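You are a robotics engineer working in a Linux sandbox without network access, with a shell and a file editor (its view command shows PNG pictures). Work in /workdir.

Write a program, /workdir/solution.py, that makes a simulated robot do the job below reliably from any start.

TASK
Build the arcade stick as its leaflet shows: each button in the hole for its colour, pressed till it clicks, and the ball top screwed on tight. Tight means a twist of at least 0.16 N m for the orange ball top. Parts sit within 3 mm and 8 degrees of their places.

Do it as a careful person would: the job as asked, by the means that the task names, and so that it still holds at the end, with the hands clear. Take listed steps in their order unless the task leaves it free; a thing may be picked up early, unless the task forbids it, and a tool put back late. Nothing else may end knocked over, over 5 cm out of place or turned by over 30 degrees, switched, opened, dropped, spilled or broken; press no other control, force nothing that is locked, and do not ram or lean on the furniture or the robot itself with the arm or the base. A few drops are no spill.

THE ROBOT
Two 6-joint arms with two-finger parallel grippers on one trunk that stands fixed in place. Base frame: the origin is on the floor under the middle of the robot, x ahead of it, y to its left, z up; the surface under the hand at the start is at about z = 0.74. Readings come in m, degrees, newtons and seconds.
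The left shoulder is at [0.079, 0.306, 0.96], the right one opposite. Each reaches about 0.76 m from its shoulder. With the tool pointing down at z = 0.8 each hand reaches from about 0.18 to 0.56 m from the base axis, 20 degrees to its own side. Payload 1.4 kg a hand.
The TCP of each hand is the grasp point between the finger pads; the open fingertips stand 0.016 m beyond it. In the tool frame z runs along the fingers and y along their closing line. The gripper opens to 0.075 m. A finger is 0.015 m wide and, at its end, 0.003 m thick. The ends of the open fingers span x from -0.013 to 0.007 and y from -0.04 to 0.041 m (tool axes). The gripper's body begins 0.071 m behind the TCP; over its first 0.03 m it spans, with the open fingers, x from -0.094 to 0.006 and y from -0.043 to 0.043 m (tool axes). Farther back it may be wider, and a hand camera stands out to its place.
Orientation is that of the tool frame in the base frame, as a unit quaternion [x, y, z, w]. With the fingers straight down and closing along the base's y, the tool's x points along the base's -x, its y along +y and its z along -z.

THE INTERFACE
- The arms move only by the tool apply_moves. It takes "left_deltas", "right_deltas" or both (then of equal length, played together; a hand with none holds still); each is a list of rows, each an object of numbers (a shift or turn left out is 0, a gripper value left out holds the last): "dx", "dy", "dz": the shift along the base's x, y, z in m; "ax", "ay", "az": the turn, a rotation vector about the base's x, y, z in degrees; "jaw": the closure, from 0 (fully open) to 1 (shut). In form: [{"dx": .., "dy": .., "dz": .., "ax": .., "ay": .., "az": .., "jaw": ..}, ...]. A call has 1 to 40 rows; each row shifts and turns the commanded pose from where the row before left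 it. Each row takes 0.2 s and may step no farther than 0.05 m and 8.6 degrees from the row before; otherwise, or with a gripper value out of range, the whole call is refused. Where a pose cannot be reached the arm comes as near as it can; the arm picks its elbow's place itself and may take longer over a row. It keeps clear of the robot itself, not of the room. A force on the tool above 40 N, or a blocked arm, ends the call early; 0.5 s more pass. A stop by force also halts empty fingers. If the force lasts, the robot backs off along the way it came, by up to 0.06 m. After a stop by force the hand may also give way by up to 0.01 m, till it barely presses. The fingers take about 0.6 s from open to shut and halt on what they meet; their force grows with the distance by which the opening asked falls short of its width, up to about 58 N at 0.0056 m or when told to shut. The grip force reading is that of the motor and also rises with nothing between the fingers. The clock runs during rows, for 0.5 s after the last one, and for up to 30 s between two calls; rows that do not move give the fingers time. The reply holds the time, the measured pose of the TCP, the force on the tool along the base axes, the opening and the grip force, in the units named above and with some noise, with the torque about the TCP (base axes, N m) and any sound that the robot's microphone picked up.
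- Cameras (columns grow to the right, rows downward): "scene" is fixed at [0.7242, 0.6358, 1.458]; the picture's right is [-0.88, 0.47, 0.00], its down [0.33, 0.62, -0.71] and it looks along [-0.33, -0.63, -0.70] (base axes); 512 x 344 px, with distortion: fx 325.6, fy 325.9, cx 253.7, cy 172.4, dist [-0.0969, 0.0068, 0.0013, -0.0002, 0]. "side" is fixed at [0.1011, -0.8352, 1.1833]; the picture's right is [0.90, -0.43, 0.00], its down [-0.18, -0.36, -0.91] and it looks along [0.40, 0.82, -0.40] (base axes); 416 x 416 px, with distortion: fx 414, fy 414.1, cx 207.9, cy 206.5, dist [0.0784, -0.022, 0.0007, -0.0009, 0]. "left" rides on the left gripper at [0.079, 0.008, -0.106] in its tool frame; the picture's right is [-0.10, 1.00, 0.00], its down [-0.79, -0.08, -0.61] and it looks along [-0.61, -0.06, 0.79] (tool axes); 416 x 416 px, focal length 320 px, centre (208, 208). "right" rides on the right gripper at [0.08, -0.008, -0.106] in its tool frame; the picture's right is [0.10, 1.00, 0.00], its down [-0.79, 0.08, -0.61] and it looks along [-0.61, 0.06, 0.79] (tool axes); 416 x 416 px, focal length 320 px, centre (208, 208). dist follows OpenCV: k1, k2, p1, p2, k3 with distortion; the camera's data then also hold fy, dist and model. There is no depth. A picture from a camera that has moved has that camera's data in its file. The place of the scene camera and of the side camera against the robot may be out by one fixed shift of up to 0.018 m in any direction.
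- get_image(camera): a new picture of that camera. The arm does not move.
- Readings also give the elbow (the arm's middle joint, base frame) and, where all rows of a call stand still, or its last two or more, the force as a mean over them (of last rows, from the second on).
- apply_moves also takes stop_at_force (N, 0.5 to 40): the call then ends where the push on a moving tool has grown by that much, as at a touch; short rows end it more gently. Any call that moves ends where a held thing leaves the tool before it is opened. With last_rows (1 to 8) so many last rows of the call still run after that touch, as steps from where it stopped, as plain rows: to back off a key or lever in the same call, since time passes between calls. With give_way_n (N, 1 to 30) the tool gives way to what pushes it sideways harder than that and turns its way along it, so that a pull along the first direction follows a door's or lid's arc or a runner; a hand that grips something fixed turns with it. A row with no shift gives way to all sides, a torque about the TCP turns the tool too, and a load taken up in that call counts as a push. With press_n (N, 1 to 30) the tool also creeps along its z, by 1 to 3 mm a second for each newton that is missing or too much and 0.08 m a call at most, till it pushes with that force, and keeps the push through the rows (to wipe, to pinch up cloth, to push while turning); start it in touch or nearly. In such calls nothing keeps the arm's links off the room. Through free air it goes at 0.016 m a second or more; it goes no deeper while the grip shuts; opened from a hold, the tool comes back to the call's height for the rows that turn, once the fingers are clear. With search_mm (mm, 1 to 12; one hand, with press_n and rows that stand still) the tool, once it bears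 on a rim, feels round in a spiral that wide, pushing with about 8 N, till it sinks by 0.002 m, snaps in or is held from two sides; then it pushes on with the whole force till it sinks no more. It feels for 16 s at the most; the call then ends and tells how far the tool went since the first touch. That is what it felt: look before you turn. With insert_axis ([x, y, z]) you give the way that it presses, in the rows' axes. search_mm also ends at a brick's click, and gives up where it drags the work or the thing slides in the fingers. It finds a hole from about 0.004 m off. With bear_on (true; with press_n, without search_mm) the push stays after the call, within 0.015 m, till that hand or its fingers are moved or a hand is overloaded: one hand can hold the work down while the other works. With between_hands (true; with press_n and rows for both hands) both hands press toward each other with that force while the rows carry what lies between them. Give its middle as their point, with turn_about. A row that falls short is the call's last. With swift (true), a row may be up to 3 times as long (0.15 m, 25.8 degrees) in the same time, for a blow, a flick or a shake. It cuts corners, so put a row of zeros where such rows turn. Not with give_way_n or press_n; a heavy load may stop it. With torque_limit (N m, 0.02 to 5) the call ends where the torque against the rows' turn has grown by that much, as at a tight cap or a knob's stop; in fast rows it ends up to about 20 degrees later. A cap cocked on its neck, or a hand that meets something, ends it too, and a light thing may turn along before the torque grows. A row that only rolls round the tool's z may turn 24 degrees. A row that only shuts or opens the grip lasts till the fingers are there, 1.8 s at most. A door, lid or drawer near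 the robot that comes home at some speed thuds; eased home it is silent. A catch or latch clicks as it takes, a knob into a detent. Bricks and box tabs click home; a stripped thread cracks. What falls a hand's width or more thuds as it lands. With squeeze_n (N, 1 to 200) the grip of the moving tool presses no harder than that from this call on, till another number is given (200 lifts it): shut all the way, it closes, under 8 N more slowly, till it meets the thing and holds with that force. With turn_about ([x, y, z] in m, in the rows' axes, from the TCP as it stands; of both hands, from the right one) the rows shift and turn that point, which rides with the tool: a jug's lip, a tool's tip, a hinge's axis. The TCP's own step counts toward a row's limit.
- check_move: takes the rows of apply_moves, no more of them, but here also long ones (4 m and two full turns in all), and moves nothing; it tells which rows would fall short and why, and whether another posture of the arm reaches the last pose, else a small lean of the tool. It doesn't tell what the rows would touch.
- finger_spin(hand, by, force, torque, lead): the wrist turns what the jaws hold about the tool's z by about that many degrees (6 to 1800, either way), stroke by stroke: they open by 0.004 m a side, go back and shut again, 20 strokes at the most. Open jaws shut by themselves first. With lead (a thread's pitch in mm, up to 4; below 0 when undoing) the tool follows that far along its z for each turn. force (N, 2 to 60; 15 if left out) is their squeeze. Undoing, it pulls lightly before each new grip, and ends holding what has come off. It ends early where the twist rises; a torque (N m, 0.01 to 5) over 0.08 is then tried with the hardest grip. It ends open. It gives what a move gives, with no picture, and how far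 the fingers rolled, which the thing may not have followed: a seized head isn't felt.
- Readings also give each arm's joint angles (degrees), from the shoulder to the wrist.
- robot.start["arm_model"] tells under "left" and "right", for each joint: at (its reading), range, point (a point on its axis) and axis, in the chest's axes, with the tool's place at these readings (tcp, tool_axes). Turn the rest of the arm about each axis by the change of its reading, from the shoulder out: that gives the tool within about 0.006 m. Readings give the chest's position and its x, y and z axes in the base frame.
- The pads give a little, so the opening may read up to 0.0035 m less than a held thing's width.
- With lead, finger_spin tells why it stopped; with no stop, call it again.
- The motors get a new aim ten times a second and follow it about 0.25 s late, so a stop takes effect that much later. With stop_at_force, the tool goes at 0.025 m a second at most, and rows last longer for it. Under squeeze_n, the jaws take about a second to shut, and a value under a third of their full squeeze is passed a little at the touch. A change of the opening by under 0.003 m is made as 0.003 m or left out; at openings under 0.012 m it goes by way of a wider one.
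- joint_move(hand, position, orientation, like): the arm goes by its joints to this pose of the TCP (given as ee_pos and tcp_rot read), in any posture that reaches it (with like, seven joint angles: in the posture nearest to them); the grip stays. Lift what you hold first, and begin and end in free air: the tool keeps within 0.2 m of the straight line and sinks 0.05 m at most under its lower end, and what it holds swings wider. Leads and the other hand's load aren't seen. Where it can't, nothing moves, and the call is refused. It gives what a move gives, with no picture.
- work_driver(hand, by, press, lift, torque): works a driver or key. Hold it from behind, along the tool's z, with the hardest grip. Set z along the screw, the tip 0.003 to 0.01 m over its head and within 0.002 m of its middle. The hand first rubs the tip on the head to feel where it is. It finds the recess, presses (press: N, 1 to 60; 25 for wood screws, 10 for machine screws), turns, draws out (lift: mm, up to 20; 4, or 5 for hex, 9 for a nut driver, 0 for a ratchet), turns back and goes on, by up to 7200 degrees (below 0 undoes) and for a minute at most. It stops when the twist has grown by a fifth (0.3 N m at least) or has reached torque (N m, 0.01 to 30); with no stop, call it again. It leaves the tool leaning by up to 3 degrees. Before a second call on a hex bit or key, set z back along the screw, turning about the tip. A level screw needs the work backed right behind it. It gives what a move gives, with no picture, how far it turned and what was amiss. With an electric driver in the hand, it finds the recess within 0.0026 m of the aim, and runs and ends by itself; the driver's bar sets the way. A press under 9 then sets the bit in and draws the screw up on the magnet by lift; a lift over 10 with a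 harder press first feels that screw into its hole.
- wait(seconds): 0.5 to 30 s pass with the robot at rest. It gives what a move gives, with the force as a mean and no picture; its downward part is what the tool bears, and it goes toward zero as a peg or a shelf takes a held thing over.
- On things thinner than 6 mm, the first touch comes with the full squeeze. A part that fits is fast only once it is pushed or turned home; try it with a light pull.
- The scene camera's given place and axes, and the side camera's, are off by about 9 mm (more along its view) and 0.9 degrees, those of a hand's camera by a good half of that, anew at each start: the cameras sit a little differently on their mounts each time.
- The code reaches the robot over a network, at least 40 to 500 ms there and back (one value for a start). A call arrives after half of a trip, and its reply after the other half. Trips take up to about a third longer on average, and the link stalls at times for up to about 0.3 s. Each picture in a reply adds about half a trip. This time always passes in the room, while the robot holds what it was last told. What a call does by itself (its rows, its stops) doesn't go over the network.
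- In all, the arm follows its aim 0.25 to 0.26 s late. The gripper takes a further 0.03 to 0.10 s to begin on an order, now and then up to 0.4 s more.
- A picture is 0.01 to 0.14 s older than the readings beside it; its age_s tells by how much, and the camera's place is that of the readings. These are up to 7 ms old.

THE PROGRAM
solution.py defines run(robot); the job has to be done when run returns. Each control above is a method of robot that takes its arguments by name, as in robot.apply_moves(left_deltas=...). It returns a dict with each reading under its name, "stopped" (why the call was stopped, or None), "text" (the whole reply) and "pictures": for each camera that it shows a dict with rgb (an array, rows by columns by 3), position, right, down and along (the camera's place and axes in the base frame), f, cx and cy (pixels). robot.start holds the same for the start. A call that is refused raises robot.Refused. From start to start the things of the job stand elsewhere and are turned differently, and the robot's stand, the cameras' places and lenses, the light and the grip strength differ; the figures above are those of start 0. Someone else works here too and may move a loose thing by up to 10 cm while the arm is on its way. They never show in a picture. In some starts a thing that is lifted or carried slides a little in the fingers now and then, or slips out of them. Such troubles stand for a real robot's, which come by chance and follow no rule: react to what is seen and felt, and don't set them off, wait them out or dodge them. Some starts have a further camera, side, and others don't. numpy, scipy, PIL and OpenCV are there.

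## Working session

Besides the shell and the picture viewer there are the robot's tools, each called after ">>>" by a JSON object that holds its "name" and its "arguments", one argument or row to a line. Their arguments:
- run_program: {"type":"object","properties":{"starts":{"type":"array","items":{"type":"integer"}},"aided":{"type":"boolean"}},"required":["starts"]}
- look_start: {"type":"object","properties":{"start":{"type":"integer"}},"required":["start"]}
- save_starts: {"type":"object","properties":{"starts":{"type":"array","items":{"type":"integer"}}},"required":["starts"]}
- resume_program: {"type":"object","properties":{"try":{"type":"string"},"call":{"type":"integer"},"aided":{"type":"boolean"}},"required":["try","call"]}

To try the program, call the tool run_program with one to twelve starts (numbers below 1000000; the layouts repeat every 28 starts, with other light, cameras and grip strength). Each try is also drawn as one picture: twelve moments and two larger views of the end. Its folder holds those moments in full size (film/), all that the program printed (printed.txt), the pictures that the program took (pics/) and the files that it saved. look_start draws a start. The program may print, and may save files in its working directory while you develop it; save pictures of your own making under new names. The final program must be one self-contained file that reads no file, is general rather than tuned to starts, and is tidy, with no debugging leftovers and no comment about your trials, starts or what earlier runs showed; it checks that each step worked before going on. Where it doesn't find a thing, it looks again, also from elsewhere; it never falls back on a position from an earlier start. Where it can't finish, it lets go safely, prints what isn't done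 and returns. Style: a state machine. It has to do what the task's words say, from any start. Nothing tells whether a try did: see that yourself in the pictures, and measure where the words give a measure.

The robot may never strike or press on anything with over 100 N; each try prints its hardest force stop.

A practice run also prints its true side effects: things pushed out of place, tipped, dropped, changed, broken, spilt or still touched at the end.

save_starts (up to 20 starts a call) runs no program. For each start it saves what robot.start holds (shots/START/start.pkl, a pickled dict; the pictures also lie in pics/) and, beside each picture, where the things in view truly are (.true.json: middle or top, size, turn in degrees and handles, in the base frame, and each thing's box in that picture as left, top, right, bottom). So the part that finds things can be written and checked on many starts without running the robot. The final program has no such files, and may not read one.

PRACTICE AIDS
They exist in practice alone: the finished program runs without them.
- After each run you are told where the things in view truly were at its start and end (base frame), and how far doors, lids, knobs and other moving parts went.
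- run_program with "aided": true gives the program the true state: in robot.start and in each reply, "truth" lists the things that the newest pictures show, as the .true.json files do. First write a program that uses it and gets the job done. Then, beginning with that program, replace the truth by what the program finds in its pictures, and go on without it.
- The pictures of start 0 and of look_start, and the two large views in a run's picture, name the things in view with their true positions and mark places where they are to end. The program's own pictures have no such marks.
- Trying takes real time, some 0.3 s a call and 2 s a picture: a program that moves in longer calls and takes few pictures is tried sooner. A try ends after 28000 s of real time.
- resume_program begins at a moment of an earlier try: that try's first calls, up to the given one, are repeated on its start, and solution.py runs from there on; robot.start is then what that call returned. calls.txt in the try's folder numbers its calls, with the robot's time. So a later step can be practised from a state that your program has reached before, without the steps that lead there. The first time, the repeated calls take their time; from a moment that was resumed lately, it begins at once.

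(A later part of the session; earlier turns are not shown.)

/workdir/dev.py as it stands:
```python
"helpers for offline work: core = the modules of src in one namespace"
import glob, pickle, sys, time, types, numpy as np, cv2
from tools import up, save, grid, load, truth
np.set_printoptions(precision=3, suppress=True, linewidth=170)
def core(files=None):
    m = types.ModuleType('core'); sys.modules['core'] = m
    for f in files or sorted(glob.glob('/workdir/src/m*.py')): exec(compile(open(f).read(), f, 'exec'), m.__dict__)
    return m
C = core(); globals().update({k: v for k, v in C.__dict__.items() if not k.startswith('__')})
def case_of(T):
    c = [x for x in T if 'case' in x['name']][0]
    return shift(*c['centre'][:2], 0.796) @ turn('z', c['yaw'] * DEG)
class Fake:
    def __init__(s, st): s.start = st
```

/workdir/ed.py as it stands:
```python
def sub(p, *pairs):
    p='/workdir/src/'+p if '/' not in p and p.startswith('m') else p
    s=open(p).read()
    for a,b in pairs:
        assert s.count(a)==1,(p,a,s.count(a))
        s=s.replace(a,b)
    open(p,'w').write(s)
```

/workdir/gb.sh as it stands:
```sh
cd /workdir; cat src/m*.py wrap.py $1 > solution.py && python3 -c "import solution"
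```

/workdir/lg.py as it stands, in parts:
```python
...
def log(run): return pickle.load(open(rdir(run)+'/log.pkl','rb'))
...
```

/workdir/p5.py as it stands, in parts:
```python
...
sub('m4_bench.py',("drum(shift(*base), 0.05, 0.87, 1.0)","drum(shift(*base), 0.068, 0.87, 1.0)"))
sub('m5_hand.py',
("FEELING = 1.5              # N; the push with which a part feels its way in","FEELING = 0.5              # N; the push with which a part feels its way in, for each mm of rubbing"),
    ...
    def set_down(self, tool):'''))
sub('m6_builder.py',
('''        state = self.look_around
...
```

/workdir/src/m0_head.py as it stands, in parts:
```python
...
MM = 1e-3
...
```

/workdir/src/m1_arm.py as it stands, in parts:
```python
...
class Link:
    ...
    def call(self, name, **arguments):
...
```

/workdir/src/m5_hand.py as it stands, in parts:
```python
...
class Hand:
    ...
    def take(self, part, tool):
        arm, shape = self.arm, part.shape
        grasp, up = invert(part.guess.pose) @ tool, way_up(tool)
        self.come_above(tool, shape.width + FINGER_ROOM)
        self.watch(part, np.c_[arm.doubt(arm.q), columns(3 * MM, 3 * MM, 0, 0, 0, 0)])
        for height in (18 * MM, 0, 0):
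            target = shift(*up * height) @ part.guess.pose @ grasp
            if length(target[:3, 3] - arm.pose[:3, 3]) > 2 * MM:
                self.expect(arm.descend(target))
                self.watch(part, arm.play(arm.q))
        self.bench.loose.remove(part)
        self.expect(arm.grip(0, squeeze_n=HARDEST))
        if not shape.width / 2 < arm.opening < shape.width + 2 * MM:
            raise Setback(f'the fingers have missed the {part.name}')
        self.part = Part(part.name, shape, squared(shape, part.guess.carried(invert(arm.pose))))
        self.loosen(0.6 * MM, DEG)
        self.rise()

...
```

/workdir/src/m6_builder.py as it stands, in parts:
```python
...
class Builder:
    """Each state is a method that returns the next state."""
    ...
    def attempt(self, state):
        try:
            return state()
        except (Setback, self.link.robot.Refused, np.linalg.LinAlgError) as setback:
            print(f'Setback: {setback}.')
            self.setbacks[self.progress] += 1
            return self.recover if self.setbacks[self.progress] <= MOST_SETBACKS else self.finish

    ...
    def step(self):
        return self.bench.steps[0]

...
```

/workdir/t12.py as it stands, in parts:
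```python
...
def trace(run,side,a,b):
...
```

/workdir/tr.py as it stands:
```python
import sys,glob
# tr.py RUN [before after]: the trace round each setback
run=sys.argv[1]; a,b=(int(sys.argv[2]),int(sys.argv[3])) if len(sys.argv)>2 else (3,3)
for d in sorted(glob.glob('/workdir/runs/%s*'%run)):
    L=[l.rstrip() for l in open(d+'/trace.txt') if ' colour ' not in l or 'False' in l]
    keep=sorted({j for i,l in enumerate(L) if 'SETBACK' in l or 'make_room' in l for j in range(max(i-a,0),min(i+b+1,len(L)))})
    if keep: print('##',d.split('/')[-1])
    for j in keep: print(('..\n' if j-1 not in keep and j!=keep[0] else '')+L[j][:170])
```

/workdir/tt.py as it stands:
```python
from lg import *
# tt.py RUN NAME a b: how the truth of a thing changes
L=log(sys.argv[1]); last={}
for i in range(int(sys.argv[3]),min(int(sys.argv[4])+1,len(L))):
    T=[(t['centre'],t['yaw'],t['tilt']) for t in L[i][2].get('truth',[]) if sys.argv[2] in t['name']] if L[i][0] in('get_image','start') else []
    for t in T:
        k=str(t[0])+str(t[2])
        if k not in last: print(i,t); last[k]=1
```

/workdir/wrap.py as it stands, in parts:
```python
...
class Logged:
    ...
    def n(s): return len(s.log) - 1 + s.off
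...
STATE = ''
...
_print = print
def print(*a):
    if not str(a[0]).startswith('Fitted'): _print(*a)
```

```bash
cd /workdir && python3 - <<'E'
from ed import sub
sub('m5_hand.py',('for height in (18 * MM, 0, 0):','for height in (18 * MM, 0, 0, 0, 0):'))
E
for s in 53 69 55; do python3 tr.py 035_start$s 2 9 | grep -v colour | cut -c1-150; done
```

```text
## 035_start53
292-292 plan 1s  right cost 3.2 lean 0 direct
292-301 pick 6s 0.83/0.5 0.80/1.5 0.78/0.5
301-302 bring 0s  SETBACK the right arm stopped in row 4 (right hand): the held thing left the tool; the commanded pose is now the measured one
302-305 recover 1s
305-308 reassess 1s
..
380-385 study 6s 0.25/0.9 0.02/3.3 0.32/4.4 -0.00/2.7 0.51/2.2 0.06/2.6
385-385 plan 4s  left cost 7.5 lean 35 direct
385-413 make_room 54s
413-413 plan 4s  left cost 1.7 lean 10 direct
413-422 pick 5s 0.74/0.8 0.76/0.8 0.79/0.3
422-431 bring 5s 0.51/3.2
431-432 inspect 1s 0.79/0.5 0.78/1.6
432-432 choose 0s  === dust washer
432-436 study 4s 0.08/1.4 0.16/1.3 0.02/1.5 0.04/1.2 0.01/0.8 0.01/0.8
436-436 plan 0s  left cost 14.2 lean 35 direct
436-445 pick 5s 0.73/0.8 0.78/1.5 0.78/0.5
445-453 bring 5s 0.75/1.5
## 035_start69
269-269 plan 1s  right cost 4.8 lean 20 direct
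269-271 pick 1s 0.19/2.2 SETBACK the blue button is not where it was seen
271-274 recover 1s
274-276 reassess 2s
276-285 search 11s 0.21/1.3 0.28/3.2 0.33/1.3 0.29/1.5 0.61/1.0 0.30/0.5
285-285 choose 0s  === blue button
285-285 plan 1s  right cost 5.0 lean 20 direct
285-294 pick 5s 0.75/1.0 0.70/2.1 0.59/1.6
294-295 bring 1s  SETBACK the right arm stopped in row 15 (right hand): the held thing left the tool; the commanded pose is now the measured one
295-298 recover 1s
298-301 reassess 2s
..
333-341 hand_over 11s 0.59/1.0
341-341 choose 0s  === blue button
341-347 study 9s 0.27/3.4 0.31/2.6 0.13/1.9 0.23/3.0 0.24/2.8 0.19/1.6 SETBACK the blue button is not where it was seen
347-350 recover 1s
350-354 reassess 4s
## 035_start55
336-341 study 5s 0.28/4.3 0.38/2.0 0.40/2.1 0.32/3.3 0.33/1.3 0.36/3.7
341-341 plan 3s  right cost 4.7 lean 20 direct
341-373 make_room 55s
373-373 plan 3s  right cost 0.7 lean 0 direct
373-382 pick 5s 0.63/0.6 0.65/0.9 0.64/1.1
382-400 bring 17s 0.61/2.4 0.55/2.3
400-401 inspect 1s 0.77/0.3 0.77/1.5
401-401 choose 0s  === dust washer
401-407 study 6s 0.06/1.5 0.05/1.8 0.06/2.6 0.06/1.9 0.04/3.4 0.05/3.5
407-407 plan 1s  right cost 24.2 lean 52 direct
407-419 pick 8s 0.65/1.6 0.76/1.8 0.67/1.3
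..
440-449 pick 4s 0.89/0.3 0.88/1.2 0.79/0.5
449-450 bring 1s  SETBACK the right arm stopped in row 6 (right hand): the held thing left the tool; the commanded pose is now the measured one
450-453 recover 1s
453-456 reassess 1s
```

```bash
cd /workdir && grep -v colour runs/035_start53/trace.txt | awk -F'[- ]' '$1>=305 && $1<=345' | cut -c1-130; python3 tt.py 035_start53 "red" 290 345; echo; grep -v colour runs/035_start69/trace.txt | awk -F'[- ]' '$1>=298 && $1<=420' | cut -c1-130; python3 tt.py 035_start69 "blue" 260 420; echo;  grep -v colour runs/035_start55/trace.txt | awk -F'[- ]' '$1>=449 && $1<=540' | cut -c1-130; python3 tt.py 035_start55 "ball" 440 540
```

```text
305-308 reassess 1s  
308-325 search 15s 0.41/1.6 0.22/1.0 0.28/1.1 0.37/1.7 0.42/3.0 0.31/1.8 
325-325 choose 0s  === red button 
325-329 study 7s 0.33/2.1 0.22/2.1 0.12/1.5 0.27/2.1 0.21/2.1 0.18/2.0 
329-329 plan 10s  right cost 9.5 lean 37 direct
329-338 pick 5s 0.64/0.8 0.58/0.8 0.54/1.0 
338-348 bring 10s 0.46/1.6 
294 ([0.523, -0.018, 0.791], 21.0, 0)
294 ([0.414, -0.269, 0.756], 4.0, 0)
308 ([0.325, -0.302, 0.756], -62.0, 83)
341 ([0.491, -0.1, 0.823], -10.0, 1)

298-301 reassess 2s  
301-317 search 15s 0.24/0.9 0.44/2.1 0.28/3.1 0.28/2.2 0.30/2.7 0.17/1.3 
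317-317 choose 0s  === blue button 
317-321 study 4s 0.27/2.0 0.22/2.8 0.26/2.9 0.32/1.9 0.44/2.6 0.58/1.6 
321-321 plan 12s  right cost 30.4 lean 45 spot
321-333 pick 8s 0.86/2.2 0.84/2.5 0.85/2.9 0.84/2.1 
333-341 hand_over 11s 0.59/1.0 
341-341 choose 0s  === blue button 
341-347 study 9s 0.27/3.4 0.31/2.6 0.13/1.9 0.23/3.0 0.24/2.8 0.19/1.6 SETBACK the blue button is not where it was seen
347-350 recover 1s  
350-354 reassess 4s  
354-372 search 21s 0.49/1.7 0.20/1.7 0.23/1.6 0.30/1.9 0.28/1.7 0.29/0.7 
372-372 choose 0s  === blue button 
372-376 study 4s 0.29/1.6 0.16/2.1 0.34/2.4 0.11/0.6 0.34/1.9 0.07/1.1 
376-376 plan 4s  left cost 12.0 lean 32 direct
376-385 pick 5s 0.49/0.5 0.46/1.2 0.40/0.9 
385-395 bring 9s 0.40/2.1 
395-396 inspect 1s 0.42/1.8 0.50/1.8 
396-403 press 5s  
403-403 choose 0s  === red button 
403-403 plan 1s  right cost 4.3 lean 5 direct
403-412 pick 5s 0.84/1.3 0.82/1.0 0.83/0.5 
412-420 bring 5s 0.69/0.8 
420-421 inspect 1s 0.79/1.2 0.80/1.3 
265 ([0.628, -0.361, 0.756], 119.0, 0)
265 ([0.588, -0.059, 0.791], 74.0, 0)
271 ([0.622, -0.418, 0.756], 116.0, 0)
301 ([0.538, -0.263, 0.756], 70.0, 180)
337 ([0.374, 0.101, 0.802], 117.0, 83)
345 ([0.383, 0.127, 0.756], -26.0, 83)
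388 ([0.51, -0.1, 0.828], -64.0, 4)
396 ([0.509, -0.098, 0.792], -63.0, 0)
405 ([0.508, -0.098, 0.791], -64.0, 0)

449-450 bring 1s  SETBACK the right arm stopped in row 6 (right hand): the held thing left the tool; the commanded pose is now the
450-453 recover 1s  
453-456 reassess 1s  
456-472 search 11s -0.00/0.8 0.06/1.7 0.06/3.1 0.15/2.0 0.18/2.1 0.86/1.1 
472-472 choose 0s  === ball top 
472-481 study 7s 0.89/0.5 0.79/0.5 0.87/0.3 0.91/0.3 0.79/0.4 0.90/0.3 
481-481 plan 6s  right cost 20.7 lean 37 spot
481-490 pick 5s 0.78/2.4 0.78/1.2 0.72/1.4 
490-496 hand_over 6s 0.70/0.7 
496-496 choose 0s  === ball top 
496-505 study 6s 0.89/1.4 0.80/0.3 0.89/1.1 0.80/0.2 0.89/0.7 0.90/0.6 
505-505 plan 2s  right cost 11.8 lean 55 spot
505-515 pick 5s 0.84/3.0 0.78/1.2 0.65/0.7 
515-522 hand_over 8s 0.80/0.3 
522-522 choose 0s  === ball top 
522-531 study 7s 0.92/1.3 0.87/0.3 0.87/0.3 0.92/1.0 0.83/1.0 0.81/0.9 
531-531 plan 0s  right cost 0.7 lean 0 direct
531-540 pick 4s 0.89/2.3 0.89/0.7 0.89/0.8 
540-548 bring 5s 0.71/0.5 
440 ([0.376, -0.003, 0.756], -118.0, 0)
456 ([0.25, 0.026, 0.756], 5.0, 140)
492 ([0.359, -0.052, 0.808], -47.0, 90)
498 ([0.355, -0.057, 0.757], -48.0, 89)
518 ([0.351, -0.44, 0.805], -171.0, 2)
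524 ([0.345, -0.426, 0.756], -172.0, 0)
```

```bash
cd /workdir && cat src/m2b_parts.py src/m2c_search.py; cat src/m*.py | awk 'length>100' | wc -l; python3 -m pyflakes --version; python3 -m pycodestyle --version; python3 -m black --version
```

```text
# -- the parts; each has its origin in the middle of its foot, and z up

INNER_WEIGHT = 0.3      # of an edge within a part's outline, which shade may wipe out


class Shape:
    """What the parts' shapes share: how they can be held, and which poses of them look alike."""

    stands, lies = (0.0,), ()      # the tilts at which it rests on an end, and on its side
    slants = np.zeros(1)           # by which the pads may be out of level as they take it

    def __init__(self, width, height, grip, holds, pitches, spins, reversible=False):
        """A hold is: a place along the part's x, its x and z in the tool's frame (all mm), and a cost."""
        self.width, self.height, self.middle, self.reversible = width, height, grip * UP, reversible
        self.grasps = np.array([tool_pose([along * MM, 0, grip], 0, pitch) @ shift(-x * MM, 0, -z * MM)
                                for along, x, z, _ in holds for pitch in pitches * DEG])
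        self.grasp_costs = np.repeat([hold[-1] for hold in holds], len(pitches))
        self.head = self           # what shows of it once it is fitted
        self.likes = turn('z', np.linspace(0, 2 * np.pi, spins, endpoint=False))
        if reversible:
            self.likes = np.vstack([self.likes, shift(z=height) @ turn('y', np.pi) @ self.likes])

    def resting(self, pose, level):
        """The pose, raised or lowered till the part lies on that level."""
        return shift(z=level - carry(pose, self.hull())[..., 2].min(-1)) @ pose


class Turned(Shape):
    """A part that is round about its z, given by its outline (radius, height; mm) from the foot up."""

    faces = (1, 1, 0)              # the axes that span the directions in which pads can lie on it

    def __init__(self, outline, grip, bore=0.0, smooth=()):
        self.outline, self.bore = np.array(outline, float) * MM, bore * MM
        self.radius, height = self.outline.max(0)
        holds = [(0, 0, 9, 0), (0, 0, 12, 2), (0, 0, 14.5, 5), (0, 5, 15, 9)]
        pitches = np.r_[-180:180:5, 52.5, 57, 58.5, 61.5, 63]
        super().__init__(2 * self.radius, height, grip * MM, holds, pitches, 24, reversible=bore > 0)
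        rims = [circle(r, z, max(int(r * 2.4 / MM), 24))
                for r, z in [*self.outline, (self.bore, 0), (self.bore, height)] if r > MM]
        sharp = np.concatenate([np.full(len(rim), k not in smooth) for k, rim in enumerate(rims)])
        self.rims = np.vstack(rims), unit(np.cross(UP, np.vstack(rims))), sharp

    def solids(self, pose):
        return [drum(pose, max(r0, r1), z0, z1)
                for (r0, z0), (r1, z1) in zip(self.outline, self.outline[1:]) if z1 - z0 > MM / 2]

    def hull(self):
        return np.vstack([circle(r, z, 16) for r, z in self.outline])

    def blocks(self, points, directions):
        """Whether the part lies in the way from each point along its direction."""
        way = points[:, None] + directions[:, None] * np.geomspace(0.7, 45, 30)[:, None] * MM
        radius, heights = length(way[..., :2]), self.outline[:, 1]
        outer = np.interp(way[..., 2], heights + 1e-9 * np.arange(len(heights)), self.outline[:, 0],
                          left=0, right=0)
        return ((radius < outer - 0.05 * MM) & (radius > self.bore + 0.05 * MM)).any(1)

    def edges(self, eye):
        """Points, tangents and weights of the edges seen from a place in the part's frame."""
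        points, tangents, sharp = self.rims
        for (r0, z0), (r1, z1) in zip(self.outline, self.outline[1:]):
            if r0 == r1 and z1 - z0 > 3 * MM and length(eye[:2]) > 1.5 * r0:
                heights = np.linspace(z0 + MM, z1 - MM, int((z1 - z0) / (2 * MM)))
                angles = bearing(eye) + np.array([-1, 1]) * np.arccos(r0 / length(eye[:2]))
                sides = np.array([(r0 * np.cos(a), r0 * np.sin(a), z) for a in angles for z in heights])
                points, tangents = np.vstack([points, sides]), np.vstack([tangents, 0 * sides + UP])
                sharp = np.r_[sharp, np.ones(len(sides), bool)]
        toward = unit(eye - points)
        inner = self.blocks(points, -toward)
        seen = ~self.blocks(points, toward) & (sharp | ~inner)
        return points[seen], tangents[seen], np.where(inner, INNER_WEIGHT, 1)[seen]


class Ball(Turned):
    """A ball with a flat round its threaded hole."""

    faces = (1, 1, 1)

    def __init__(self, radius, middle):
        angles = np.r_[np.arcsin(-middle / radius), np.arange(-45, 91, 15) * DEG]
        super().__init__(np.c_[radius * np.cos(angles), middle + radius * np.sin(angles)], middle)

    def edges(self, eye):
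        toward = eye - self.middle
        sine = self.radius / length(toward)
        frame = Rotation.align_vectors([toward], [UP])[0].as_matrix()
        limb = circle(self.radius * np.sqrt(1 - sine ** 2), self.radius * sine, 60)
        return limb @ frame.T + self.middle, unit(np.cross(UP, limb)) @ frame.T, np.ones(60)


class Bar(Shape):
    """A block that is held across its y, given by its sizes and the rounding of its top (mm)."""

    faces, slants = (0, 1, 0), np.array([0, -3, 3, -6, 6]) * DEG

    def __init__(self, sizes, rounding):
        self.half, self.rounding = np.array(sizes) * MM / 2, rounding * MM
        holds = [(along, 0, 12, (along / 30) ** 2) for along in range(-90, 91, 15)]
        super().__init__(*2 * self.half[1:], self.half[2], holds, np.arange(-180, 180, 5), 2)

    def solids(self, pose):
        return [Solid(pose @ shift(z=self.half[2]), tuple(self.half))]

    def hull(self):
        x, y, z = self.half
        return np.array(list(itertools.product(np.linspace(-x, x, 12), (-y, y), (0, 2 * z))))

    def edges(self, eye):
        """Only the outline: the rounded edges within it do not show."""
        points, tangents, eye = [], [], eye - self.half[2] * UP
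        for axis, across in enumerate(([1, 2], [0, 2], [0, 1])):
            count = int(np.clip(self.half[axis] / (1.5 * MM), 4, 40))
            for signs in itertools.product((-1, 1), repeat=2):
                rounding = self.rounding * (axis == 2 or signs[1] > 0)
                middle = (self.half[across] - rounding) * signs
                toward = (eye[across] - middle) @ [1, 1j]
                angles = np.angle(toward) + np.array([-1, 1]) * np.arccos(min(rounding / abs(toward), 1))
                normals = np.c_[np.cos(angles), np.sin(angles)]
                for normal in normals[(normals * signs > 0).all(1)]:
                    line = np.zeros((count, 3))
                    line[:, across] = middle + rounding * normal
                    line[:, axis] = np.linspace(-1, 1, count) * (self.half[axis] - self.rounding)
                    points.append(line + self.half[2] * UP)
                    tangents.append(np.tile(np.eye(3)[axis], (count, 1)))
        points = np.vstack(points)
        return points, np.vstack(tangents), np.ones(len(points))


def button_shape(body, flange, cap):
    head = [(flange, 21), (flange, 23.8), (cap, 25.6), (cap, 29.9), (cap / 2, 32.2), (0, 33)]
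    shape = Turned([(body, 0), (body, 21)] + head, grip=22.5, smooth=(1, 6))
    shape.head = Turned(head, grip=22.5, smooth=(4,))
    shape.stands, shape.lies = (0.0, np.pi), (np.arctan2(21, flange - body),)
    return shape


BIG_BUTTON = button_shape(14.25, 17.05, 12.55)
SMALL_BUTTON = button_shape(11.5, 13.9, 9.5)
COVER = Turned([(7.05, 0), (7.05, 31.2)], grip=23, bore=4.8)
COVER.lies = (np.pi / 2,)
WASHER = Turned([(21.1, 0), (21.1, 2.5)], grip=1.25, bore=7.8)
BALL = Ball(17.5, 15.5)
REST = Bar((220, 40, 17), 5)

# The washer comes on a board, lying on two rails that run along the board's x.
BOARD = Bar((124, 112, 4), 0.5)
RAILS_HALF, RAILS_HEIGHT, RAILS_PLACE = np.array([16.5, 12]) * MM, 14 * MM, 28 * MM


def edge_field(view):
    """For each pixel, the direction (as a doubled angle) and the clearness of its colour edge."""
    if view.field is None:
        smooth = cv2.GaussianBlur(view.rgb, (0, 0), 0.8)
        across, down = (cv2.Sobel(smooth, cv2.CV_32F, *order) / 8 for order in ((1, 0), (0, 1)))
        power = (across ** 2 + down ** 2).sum(2)
        floor = 4 * np.median(power) + (0.025 * smooth.mean(2)) ** 2
        field = np.dstack([(across ** 2 - down ** 2).sum(2), 2 * (across * down).sum(2)])
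        view.field = field / (power + floor)[..., None]
    return view.field


def seen_edges(view, shape, pose):
    """The part's edges that the view shows: points on the part, pixels, normals and weights."""
    points, tangents, weights = shape.edges(carry(invert(pose), view.eye[None])[0])
    places = carry(pose, points)
    pixels, normals = normals_of(view, places, tangents @ pose[:3, :3].T)
    seen = view.shows(pixels, 2)
    if view.arm:
        local = carry(invert(view.tool), places)
        seen |= ((abs(local[:, 1]) < view.opening / 2 + 2 * MM) & view.shows(pixels, 2, BY_THING)
                 & (pixels[:, 1] < 0.8 * view.size[1]))
    return points[seen], pixels[seen], normals[seen], weights[seen]


def doubled(normals):
    return np.c_[normals[:, 0] ** 2 - normals[:, 1] ** 2, 2 * normals[:, 0] * normals[:, 1]]


def edge_score(view, shape, pose):
    """How well (up to 1) the picture bears out the part's edges."""
    _, pixels, normals, weights = seen_edges(view, shape, pose)
    if len(pixels) < 8:
        return 0.0
    field = sample(edge_field(view), pixels[None], cv2.INTER_LINEAR)[0]
    return float((field * doubled(normals)).sum(1) @ weights / (weights.sum() + 3))


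def lock_on_part(view, shape, guess, draws):
    """Tries poses of a part within the guess; returns those whose edges best meet the picture's."""
    origin, doubt = guess.pose[:3, 3], guess.doubt
    along = unit(origin - view.eye)
    across = doubt[:3] - np.outer(along, along @ doubt[:3])
    spread = np.linalg.norm(across, 2) * view.focal[0] / length(origin - view.eye)
    slide = int(np.clip(3 * spread, 2, 45))
    field = np.pad(edge_field(view), [(slide, slide)] * 2 + [(0, 0)])
    windows = np.lib.stride_tricks.sliding_window_view(field, (2 * slide + 1,) * 2, (0, 1))
    offsets = np.arange(-slide, slide + 1)
    far = 0.008 * (offsets[:, None] ** 2 + offsets ** 2) / max(spread, 1) ** 2
    steps = np.random.default_rng(0).normal(size=(draws, doubt.shape[1])) * 1.2
    steps[0] = 0
    results = []
    for step, pose in zip(steps, displaced(guess.pose, steps @ doubt.T)):
        pose[:3, 3] = origin + along * ((pose[:3, 3] - origin) @ along)
        points, tangents, weights = shape.edges(carry(invert(pose), view.eye[None])[0])
        pixels, normals = normals_of(view, carry(pose, points), tangents @ pose[:3, :3].T)
        inside = view.frames(pixels, 0)
        if inside.sum() < 8:
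            continue
        u, v = np.rint(pixels[inside]).astype(int).T
        pattern = doubled(normals[inside]) * weights[inside, None] / (weights[inside].sum() + 3)
        score = np.einsum('nkij,nk->ij', windows[v, u], pattern.astype(np.float32))
        score = score - far - 0.002 * (step ** 2).sum()
        row, column = np.unravel_index(score.argmax(), score.shape)
        middle = pixels[inside].mean(0)
        old, new = view.rays([middle, middle + [column - slide, row - slide]])
        reach = length(carry(pose, points[inside]) - view.eye).mean()
        results.append((score.max(), shift(*(new - old) * reach) @ pose))
    return [pose for _, pose in sorted(results, key=lambda result: -result[0])[:1 + draws // 15][:3]]


def edge_finder(shape):
    def find_edges(view, pose, reach):
        points, pixels, normals, _ = seen_edges(view, shape, pose)
        if not len(points):
            return Edges(points, pixels, normals, 0)
        offsets = np.arange(-reach - 1.5, reach + 1.51, 0.5)
        values = profiles(view.rgb, pixels, normals, offsets)
        steps = length(values[:, 4:] - values[:, :-4])
        offsets = offsets[2:-2]
        summit = (steps >= np.roll(steps, 1, 1)) & (steps >= np.roll(steps, -1, 1))
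        summit[:, [0, -1]] = False
        best = (steps * summit * np.exp(-0.7 * (offsets / reach) ** 2)).argmax(1)
        _, offset = peaks(steps * (abs(offsets - offsets[best, None]) < 0.6), offsets)
        found = pixels + offset[:, None] * normals
        field = sample(edge_field(view), found[None], cv2.INTER_LINEAR)[0]
        good = summit.any(1) & ((field * doubled(normals)).sum(1) > 0.25)
        return Edges(points[good], found[good], normals[good], len(good))
    return find_edges


def fit_part(view, shape, guess, draws=30, blur=np.zeros((6, 0))):
    """The pose of a part that is expected within the guess, with its edge score.

    The columns of blur are steps by which the camera's own pose makes the part seem off. Besides,
    a part's distance is told by its size, which glare and softness make look a little off.
    """
    size = np.r_[(guess.pose[:3, 3] - view.eye) * 0.2 * MM / max(shape.width, shape.height), 0, 0, 0]
    blur = Guess(guess.pose, size[:, None]).widened(blur).doubt
    starts = lock_on_part(view, shape, guess.widened(blur), draws) or [guess.pose]
    fits = [fit_model([view], guess, edge_finder(shape), (2.5, 2, 1.5, 1.5), start, blur) for start in starts]
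    for fit in fits:
        fit.score = edge_score(view, shape, fit.seen)
    return max(fits, key=lambda fit: fit.merit)
# ---------------------------------------------------------------------------------------------
# Searching the table

CELL = 5 * MM
MAP_CORNER = np.array([-0.2, -1.06])
MAP_POINTS = MAP_CORNER + CELL * np.moveaxis(np.mgrid[:230, :425], 0, -1)


def from_above(view, image, height):
    """An image of the view laid out on the map at some height, and which cells the view shows."""
    points = np.dstack([MAP_POINTS, np.full(MAP_POINTS.shape[:2], height)])
    pixels = view.project(points)
    shown = view.shows(pixels, 3) & (unit(view.eye - points)[..., 2] > np.sin(17 * DEG))
    return sample(image, pixels, cv2.INTER_LINEAR), shown


def case_patterns(yaw):
    """What the case looks like on the map: its outline, its holes and its stripes.

    Each pattern is a pair of regions, of which the first is the warmer or the lighter one.
    """
    local = CELL * np.moveaxis(np.mgrid[-42:43, -42:43], 0, -1) @ turn('z', yaw)[:2, :2]
    edge = (abs(local) - CASE_HALF).max(-1)
    holes = np.min([length(local - middle) - radius for middle, radius in RINGS[:-1]], 0)
    stripes = np.max(abs(local - [55 * MM, 86 * MM]) - [80 * MM, 7 * MM], -1)
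    inside = (edge < -6 * MM) & (stripes > 6 * MM)
    return [((edge > 4 * MM) & (edge < 24 * MM), inside & (edge > -26 * MM)),
            (inside & (holes > -2 * MM) & (holes < 16 * MM), holes < -6 * MM),
            (stripes < 0, inside & (stripes < 24 * MM))]


def case_matches(view):
    """For each yaw, the pose at which the view looks most like the case, after its score (up to 3)."""
    colour, shown = from_above(view, np.log(view.rgb + 6), TABLE + CASE_HEIGHT)
    if shown.sum() < 1500:
        return []
    rows, columns_ = np.nonzero(shown)
    window = np.s_[rows.min():rows.max() + 1, columns_.min():columns_.max() + 1]
    colour, shown = colour[window], np.float32(shown[window])
    warmth, light = (np.dstack([shown, shown * image, shown * image ** 2])
                     for image in (colour[..., 0] - colour[..., 2], colour.mean(2)))
    matches = []
    for yaw in np.arange(0, 360, 7.5) * DEG:
        score = 0
        for image, regions in zip((warmth, light, warmth), case_patterns(yaw)):
            count, first, second = np.moveaxis(
                [cv2.filter2D(image, -1, np.float32(region / region.sum()),
                              borderType=cv2.BORDER_CONSTANT) for region in regions], -1, 0)
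            mean = first / (count + 1e-3)
            spread = np.maximum(second / (count + 1e-3) - mean ** 2, 0).sum(0)
            step = mean[0] - mean[1]
            score = score + count.min(0) * step / np.sqrt(step ** 2 + 2 * spread + 0.01)
        cell = np.unravel_index(score.argmax(), score.shape)
        matches.append((score[cell], shift(*MAP_POINTS[window][cell], TABLE + CASE_HEIGHT) @ turn('z', yaw)))
    return matches


def case_candidates(views):
    """Poses at which the views seem to show the case, the likeliest first."""
    matches, poses = [], []
    for view in views:
        matches = sorted(matches + case_matches(view), key=lambda match: -match[0])
        if matches and matches[0][0] > 2.2:
            break
    for _, pose in matches:
        if all(length(step_between(pose, other) / np.repeat([0.04, 20 * DEG], 3)) > 1 for other in poses):
            poses.append(pose)
    return poses
77
python3.13: No module named pyflakes
python3.13: No module named pycodestyle
python3.13: No module named black
```

```bash
cd /workdir && python3 - <<'E'
from lg import *
for d in sorted(glob.glob('runs/03[01345]_start*')):
    run=d.split('/')[-1]; step=''
    L=None
    for l in open(d+'/trace.txt'):
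        if '===' in l: step=l.split('===')[1].strip()
        if 'left the tool' in l and 'SETBACK' in l or 'slipped out' in l:
            L=L or log(run); i=int(l.split()[0].split('-')[1]); n,k,r=L[i]
            h='left' if 'left_deltas' in k else 'right'
            print(run,step,l.split()[:2],r['stopped'][:20] if r.get('stopped') else l[-30:].strip(),len(k.get(h+'_deltas',[])),r.get(h+'_ee_pos'),r.get('heard'))
E
```

```text
030_start5 shaft cover ['358-359', 'bring'] stopped in row 11 (r 17 [0.4444, -0.0434, 0.9337] None
030_start5 palm rest ['598-607', 'pick'] stopped in row 6 (le 6 [0.4045, 0.2929, 0.8071] None
031_start14 palm rest ['563-564', 'bring'] stopped in row 14 (l 40 [0.3348, 0.2549, 0.8726] None
031_start27 dust washer ['1245-1249', 'bring'] e dust washer has slipped out 0 None None
033_start16 palm rest ['556-557', 'hand_over'] stopped in row 9 (le 40 [0.5737, 0.4802, 0.8707] None
035_start53 red button ['301-302', 'bring'] stopped in row 4 (ri 22 [0.4197, -0.2643, 0.8576] None
035_start55 ball top ['449-450', 'bring'] stopped in row 6 (ri 15 [0.4174, -0.0582, 0.8589] None
035_start69 blue button ['294-295', 'bring'] stopped in row 15 (r 25 [0.5708, -0.2, 0.8768] None
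```

```bash
cd /workdir && cat > g4.py <<'E'
def main(R):
    rng = np.random.default_rng(int(abs(R.start['left_ee_pos'][0] * 1e4) + abs(R.start['right_ee_pos'][1] * 1e7)))
    plan = set(rng.choice(10, NB, replace=False).tolist()) | {k for k in range(10, 14) if rng.random() < PK[k - 10]}
    b = Builder(R); call = b.link.call
    def chaos(name, **k):
        key = next((x for x in k if x.endswith('_deltas')), None)
        if key and STATE == 'bring' and b.hand.part and b.progress in plan and len(k[key]) > 5:
            plan.discard(b.progress); rows = k[key]; n = int(rng.integers(1, min(len(rows) - 2, 18)))
            rows = [dict(r) for r in rows[:n + 3]]; rows[n]['jaw'] = 1 - (b.hand.part.shape.width + 0.008) / 0.075
            call(name, **{key: rows}); r = dict(call(name, **{key: [{'jaw': 1.0}]}))
            _print('DROP', b.step.name, R.n(), np.round(r[key[:-7] + '_ee_pos'], 2)); r['stopped'] = 'dropped'
            return r
        return call(name, **k)
    b.link.call = chaos
    b.run(); return b
NB, PK = 2, (0.7, 0.7, 0.6, 0.8)
E
python3 - <<'E'
from ed import sub
sub('m6_builder.py',("except (Setback, self.link.robot.Refused, np.linalg.LinAlgError) as setback:","except (Setback, self.link.robot.Refused, np.linalg.LinAlgError) as setback:"))
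E
sh gb.sh g4.py
```

```text
(no output)
```

>>> {"name": "run_program", "arguments": {
  "starts": [56,57,58,59,60,62,64,66,67,68,71,73],
  "aided": true
}}

```text
start 56: the program ran to its end; ended at 2621 s after 1013 calls; force stops 1, the hardest at 43 N; side effects: none; picture: runs/036_start56/film.png
truly, at the start (base frame, m): grey arcade stick case middle [0.509, -0.104, 0.789], turned -93.0 degrees; black shaft cover middle [0.661, 0.073, 0.755], turned -107.0 degrees; white dust washer middle [0.583, 0.175, 0.755], turned -90.0 degrees; wooden palm rest middle [0.439, 0.282, 0.748], turned -1.0 degrees; red arcade button middle [0.357, -0.301, 0.756], turned 46.0 degrees; yellow arcade button middle [0.593, 0.372, 0.756], turned -7.0 degrees; green arcade button middle [0.417, -0.379, 0.756], turned -136.0 degrees; blue arcade button middle [0.417, -0.476, 0.756], turned 83.0 degrees; green arcade button middle [0.295, 0.099, 0.756], turned -25.0 degrees; blue arcade button middle [0.604, -0.377, 0.756], turned -157.0 degrees; red arcade button middle [0.512, -0.377, 0.756], turned -20.0 degrees; yellow arcade button middle [0.398, 0.125, 0.756], turned -175.0 degrees; small white arcade button middle [0.344, -0.201, 0.756], turned 179.0 degrees; small purple arcade button middle [0.748, 0.137, 0.756], turned -99.0 degrees; orange ball top middle [0.664, 0.144, 0.756], turned -2.0 degrees; black pickup middle [0.43, -0.54, 0.757], turned -90.0 degrees
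truly, at the end (base frame, m): grey arcade stick case middle [0.509, -0.104, 0.789], turned -93.0 degrees; black shaft cover middle [0.53, -0.01, 0.811], turned 152.0 degrees; white dust washer middle [0.544, 0.081, 0.741], turned 108.0 degrees; wooden palm rest middle [0.439, 0.281, 0.748], turned -1.0 degrees; red arcade button middle [0.531, -0.1, 0.791], turned -3.0 degrees; yellow arcade button middle [0.487, -0.221, 0.791], turned -75.0 degrees; green arcade button middle [0.539, -0.183, 0.791], turned 126.0 degrees; blue arcade button middle [0.499, -0.14, 0.791], turned 77.0 degrees; green arcade button middle [0.489, -0.098, 0.791], turned -123.0 degrees; blue arcade button middle [0.529, -0.223, 0.791], turned -124.0 degrees; red arcade button middle [0.497, -0.181, 0.791], turned 29.0 degrees; yellow arcade button middle [0.541, -0.142, 0.791], turned -168.0 degrees; small white arcade button middle [0.593, 0.016, 0.791], turned -150.0 degrees; small purple arcade button middle [0.589, -0.049, 0.791], turned -159.0 degrees; orange ball top middle [0.664, 0.144, 0.756], turned -2.0 degrees; black pickup middle [0.43, -0.54, 0.757], turned -90.0 degrees
DROP red button 160 [ 0.44 -0.22  0.86]
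Setback: the right arm dropped.
Setback: the right arm stopped in row 4 (right hand): the force on the tool passed its limit at 43 N (the readings are from after the stop); the commanded pose is now the measured one.
DROP green button 286 [ 0.5  -0.27  0.86]
Setback: the right arm dropped.
DROP shaft cover 491 [0.56 0.01 0.88]
Setback: the left arm dropped.
Setback: the dust washer is not where it was seen.
Setback: the dust washer is not where it was seen.
Setback: the dust washer is not where it was seen.
Setback: the dust washer is not where it was seen.
Setback: the dust washer is not where it was seen.
Setback: the dust washer is not where it was seen.
Setback: the dust washer is not where it was seen.
Setback: the dust washer is not where it was seen.
Setback: the dust washer is not where it was seen.
DROP dust washer 1005 [0.53 0.03 0.88]
Setback: the left arm dropped.
Not done: dust washer, ball top, palm rest.
calls 1011 clock 2620 real 865 setbacks {2: 2, 4: 1, 10: 1, 11: 10} off: ['dust washer 108/180', 'ball top 223/0', 'palm rest 385/0']; worst of the rest 1.2 []

start 57: the program ran to its end; ended at 1301 s after 498 calls; force stops 0; side effects: none; picture: runs/036_start57/film.png
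truly, at the start (base frame, m): grey arcade stick case middle [0.45, -0.03, 0.789], turned -4.0 degrees; black shaft cover middle [0.453, 0.129, 0.755], turned -38.0 degrees; white dust washer middle [0.639, 0.304, 0.755], turned -85.0 degrees; wooden palm rest middle [0.576, 0.457, 0.748], turned -25.0 degrees; red arcade button middle [0.743, -0.131, 0.756], turned 16.0 degrees; yellow arcade button middle [0.292, 0.315, 0.756], turned -137.0 degrees; green arcade button middle [0.699, -0.284, 0.756], turned 48.0 degrees; blue arcade button middle [0.632, -0.176, 0.756], turned -20.0 degrees; green arcade button middle [0.487, 0.254, 0.756], turned -144.0 degrees; blue arcade button middle [0.214, -0.074, 0.756], turned 49.0 degrees; red arcade button middle [0.438, -0.211, 0.756], turned 159.0 degrees; yellow arcade button middle [0.314, 0.138, 0.756], turned -124.0 degrees; small white arcade button middle [0.546, -0.236, 0.756], turned 80.0 degrees; small purple arcade button middle [0.383, 0.118, 0.756], turned 53.0 degrees; orange ball top middle [0.531, 0.155, 0.756], turned -87.0 degrees; black pickup middle [0.48, -0.44, 0.757], turned -90.0 degrees
truly, at the end (base frame, m): grey arcade stick case middle [0.45, -0.03, 0.789], turned -4.0 degrees; black shaft cover middle [0.453, 0.129, 0.755], turned -38.0 degrees; white dust washer middle [0.639, 0.304, 0.755], turned -85.0 degrees; wooden palm rest middle [0.576, 0.457, 0.748], turned -25.0 degrees; red arcade button middle [0.743, -0.131, 0.756], turned 16.0 degrees; yellow arcade button middle [0.292, 0.315, 0.756], turned -137.0 degrees; green arcade button middle [0.699, -0.284, 0.756], turned 48.0 degrees; blue arcade button middle [0.523, -0.171, 0.756], turned -69.0 degrees; green arcade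 button middle [0.529, -0.001, 0.791], turned -172.0 degrees; blue arcade button middle [0.214, -0.074, 0.756], turned 49.0 degrees; red arcade button middle [0.446, -0.008, 0.791], turned -99.0 degrees; yellow arcade button middle [0.488, 0.001, 0.791], turned -131.0 degrees; small white arcade button middle [0.33, 0.055, 0.791], turned 50.0 degrees; small purple arcade button middle [0.395, 0.051, 0.791], turned -31.0 degrees; orange ball top middle [0.531, 0.155, 0.756], turned -87.0 degrees; silver pickup middle [0.48, -0.515, 0.757], turned -90.0 degrees
Setback: the yellow button is not where it was seen.
DROP blue button 265 [ 0.62 -0.16  0.86]
Setback: the right arm dropped.
Setback: the blue button is out of reach.
Setback: the blue button is out of reach.
Setback: the blue button is out of reach.
Setback: the blue button is out of reach.
Setback: the blue button is out of reach.
Setback: the blue button is out of reach.
Setback: the blue button is out of reach.
Setback: the blue button is out of reach.
Setback: the blue button is out of reach.
Not done: blue button, green button, blue button, red button, yellow button, shaft cover, dust washer, ball top, palm rest.
calls 496 clock 1300 real 582 setbacks {3: 1, 5: 10} off: ['blue button 169/83', 'green button 98/0', 'blue button 140/83', 'red button 88/0', 'yellow button 96/0', 'shaft cover 177/0', 'dust washer 423/0', 'ball top 255/0', 'palm rest 579/0']; worst of the rest 1.0 []

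start 58: the program ran to its end; ended at 3365 s after 1261 calls; force stops 0; side effects: none; picture: runs/036_start58/film.png
truly, at the start (base frame, m): grey arcade stick case middle [0.465, 0.02, 0.789], turned -90.0 degrees; black shaft cover middle [0.665, 0.272, 0.755], turned 22.0 degrees; white dust washer middle [0.514, 0.26, 0.755], turned -88.0 degrees; wooden palm rest middle [0.483, 0.377, 0.748], turned 2.0 degrees; red arcade button middle [0.335, -0.277, 0.756], turned 42.0 degrees; yellow arcade button middle [0.368, 0.486, 0.756], turned -35.0 degrees; green arcade button middle [0.396, -0.327, 0.756], turned 10.0 degrees; blue arcade button middle [0.515, -0.33, 0.756], turned 41.0 degrees; green arcade button middle [0.331, 0.221, 0.756], turned -71.0 degrees; blue arcade button middle [0.581, -0.225, 0.756], turned -51.0 degrees; red arcade button middle [0.525, -0.212, 0.756], turned 92.0 degrees; yellow arcade button middle [0.316, 0.35, 0.756], turned 179.0 degrees; small white arcade button middle [0.285, -0.033, 0.756], turned 20.0 degrees; small purple arcade button middle [0.319, 0.04, 0.756], turned 37.0 degrees; orange ball top middle [0.619, -0.097, 0.756], turned 27.0 degrees; black pickup middle [0.43, -0.44, 0.757], turned -90.0 degrees
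truly, at the end (base frame, m): grey arcade stick case middle [0.465, 0.02, 0.789], turned -90.0 degrees; black shaft cover middle [0.48, 0.115, 0.811], turned 1.0 degrees; white dust washer middle [0.479, 0.115, 0.797], turned -5.0 degrees; wooden palm rest middle [0.419, 0.103, 0.81], turned -68.0 degrees; red arcade button middle [0.457, -0.057, 0.791], turned 84.0 degrees; yellow arcade button middle [0.449, -0.098, 0.791], turned -111.0 degrees; green arcade button middle [0.499, -0.057, 0.791], turned -38.0 degrees; blue arcade button middle [0.457, -0.016, 0.791], turned 155.0 degrees; green arcade button middle [0.445, 0.025, 0.791], turned -32.0 degrees; blue arcade button middle [0.491, -0.098, 0.791], turned -27.0 degrees; red arcade button middle [0.487, 0.025, 0.791], turned 44.0 degrees; yellow arcade button middle [0.499, -0.016, 0.791], turned 11.0 degrees; small white arcade button middle [0.542, 0.145, 0.791], turned 161.0 degrees; small purple arcade button middle [0.542, 0.08, 0.791], turned -136.0 degrees; orange ball top middle [0.48, 0.115, 0.845], turned 132.0 degrees; silver pickup middle [0.43, -0.515, 0.757], turned -90.0 degrees
DROP yellow button 177 [0.44 0.27 0.87]
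Setback: the left arm dropped.
Setback: the yellow button is not where it was seen.
DROP blue button 373 [ 0.46 -0.    0.9 ]
Setback: the right arm dropped.
DROP ball top 651 [ 0.4  -0.02  0.87]
Setback: the left arm dropped.
Setback: the ball top does not go in.
Setback: the ball top does not go in.
Setback: the ball top does not go in.
Setback: the ball top does not go in.
Setback: the ball top does not go in.
Setback: the ball top does not go in.
Setback: the right arm falls short.
DROP palm rest 1143 [0.39 0.05 0.93]
Setback: the left arm dropped.
Setback: the palm rest is not to be seen.
The arcade stick is built.
calls 1259 clock 3364 real 1168 setbacks {3: 2, 7: 1, 12: 8, 13: 2} off: ['palm rest 88/5']; worst of the rest 1.0 [[135.0], [132.0]]

start 59: the program ran to its end; ended at 1945 s after 816 calls; force stops 0; side effects: none; picture: runs/036_start59/film.png
truly, at the start (base frame, m): grey arcade stick case middle [0.465, -0.111, 0.789], turned -87.0 degrees; black shaft cover middle [0.392, 0.258, 0.755], turned -46.0 degrees; white dust washer middle [0.58, 0.165, 0.755], turned -91.0 degrees; wooden palm rest middle [0.424, 0.346, 0.748], turned 157.0 degrees; red arcade button middle [0.562, -0.352, 0.756], turned -134.0 degrees; yellow arcade button middle [0.309, -0.05, 0.756], turned -178.0 degrees; green arcade button middle [0.383, -0.392, 0.756], turned 171.0 degrees; blue arcade button middle [0.248, -0.11, 0.756], turned 20.0 degrees; green arcade button middle [0.682, 0.251, 0.756], turned 10.0 degrees; blue arcade button middle [0.304, -0.175, 0.756], turned -168.0 degrees; red arcade button middle [0.426, -0.317, 0.756], turned 73.0 degrees; yellow arcade button middle [0.661, 0.105, 0.756], turned 85.0 degrees; small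 white arcade button middle [0.623, -0.194, 0.756], turned -52.0 degrees; small purple arcade button middle [0.209, 0.091, 0.756], turned -44.0 degrees; orange ball top middle [0.352, 0.128, 0.756], turned -116.0 degrees; black pickup middle [0.43, -0.54, 0.757], turned -90.0 degrees
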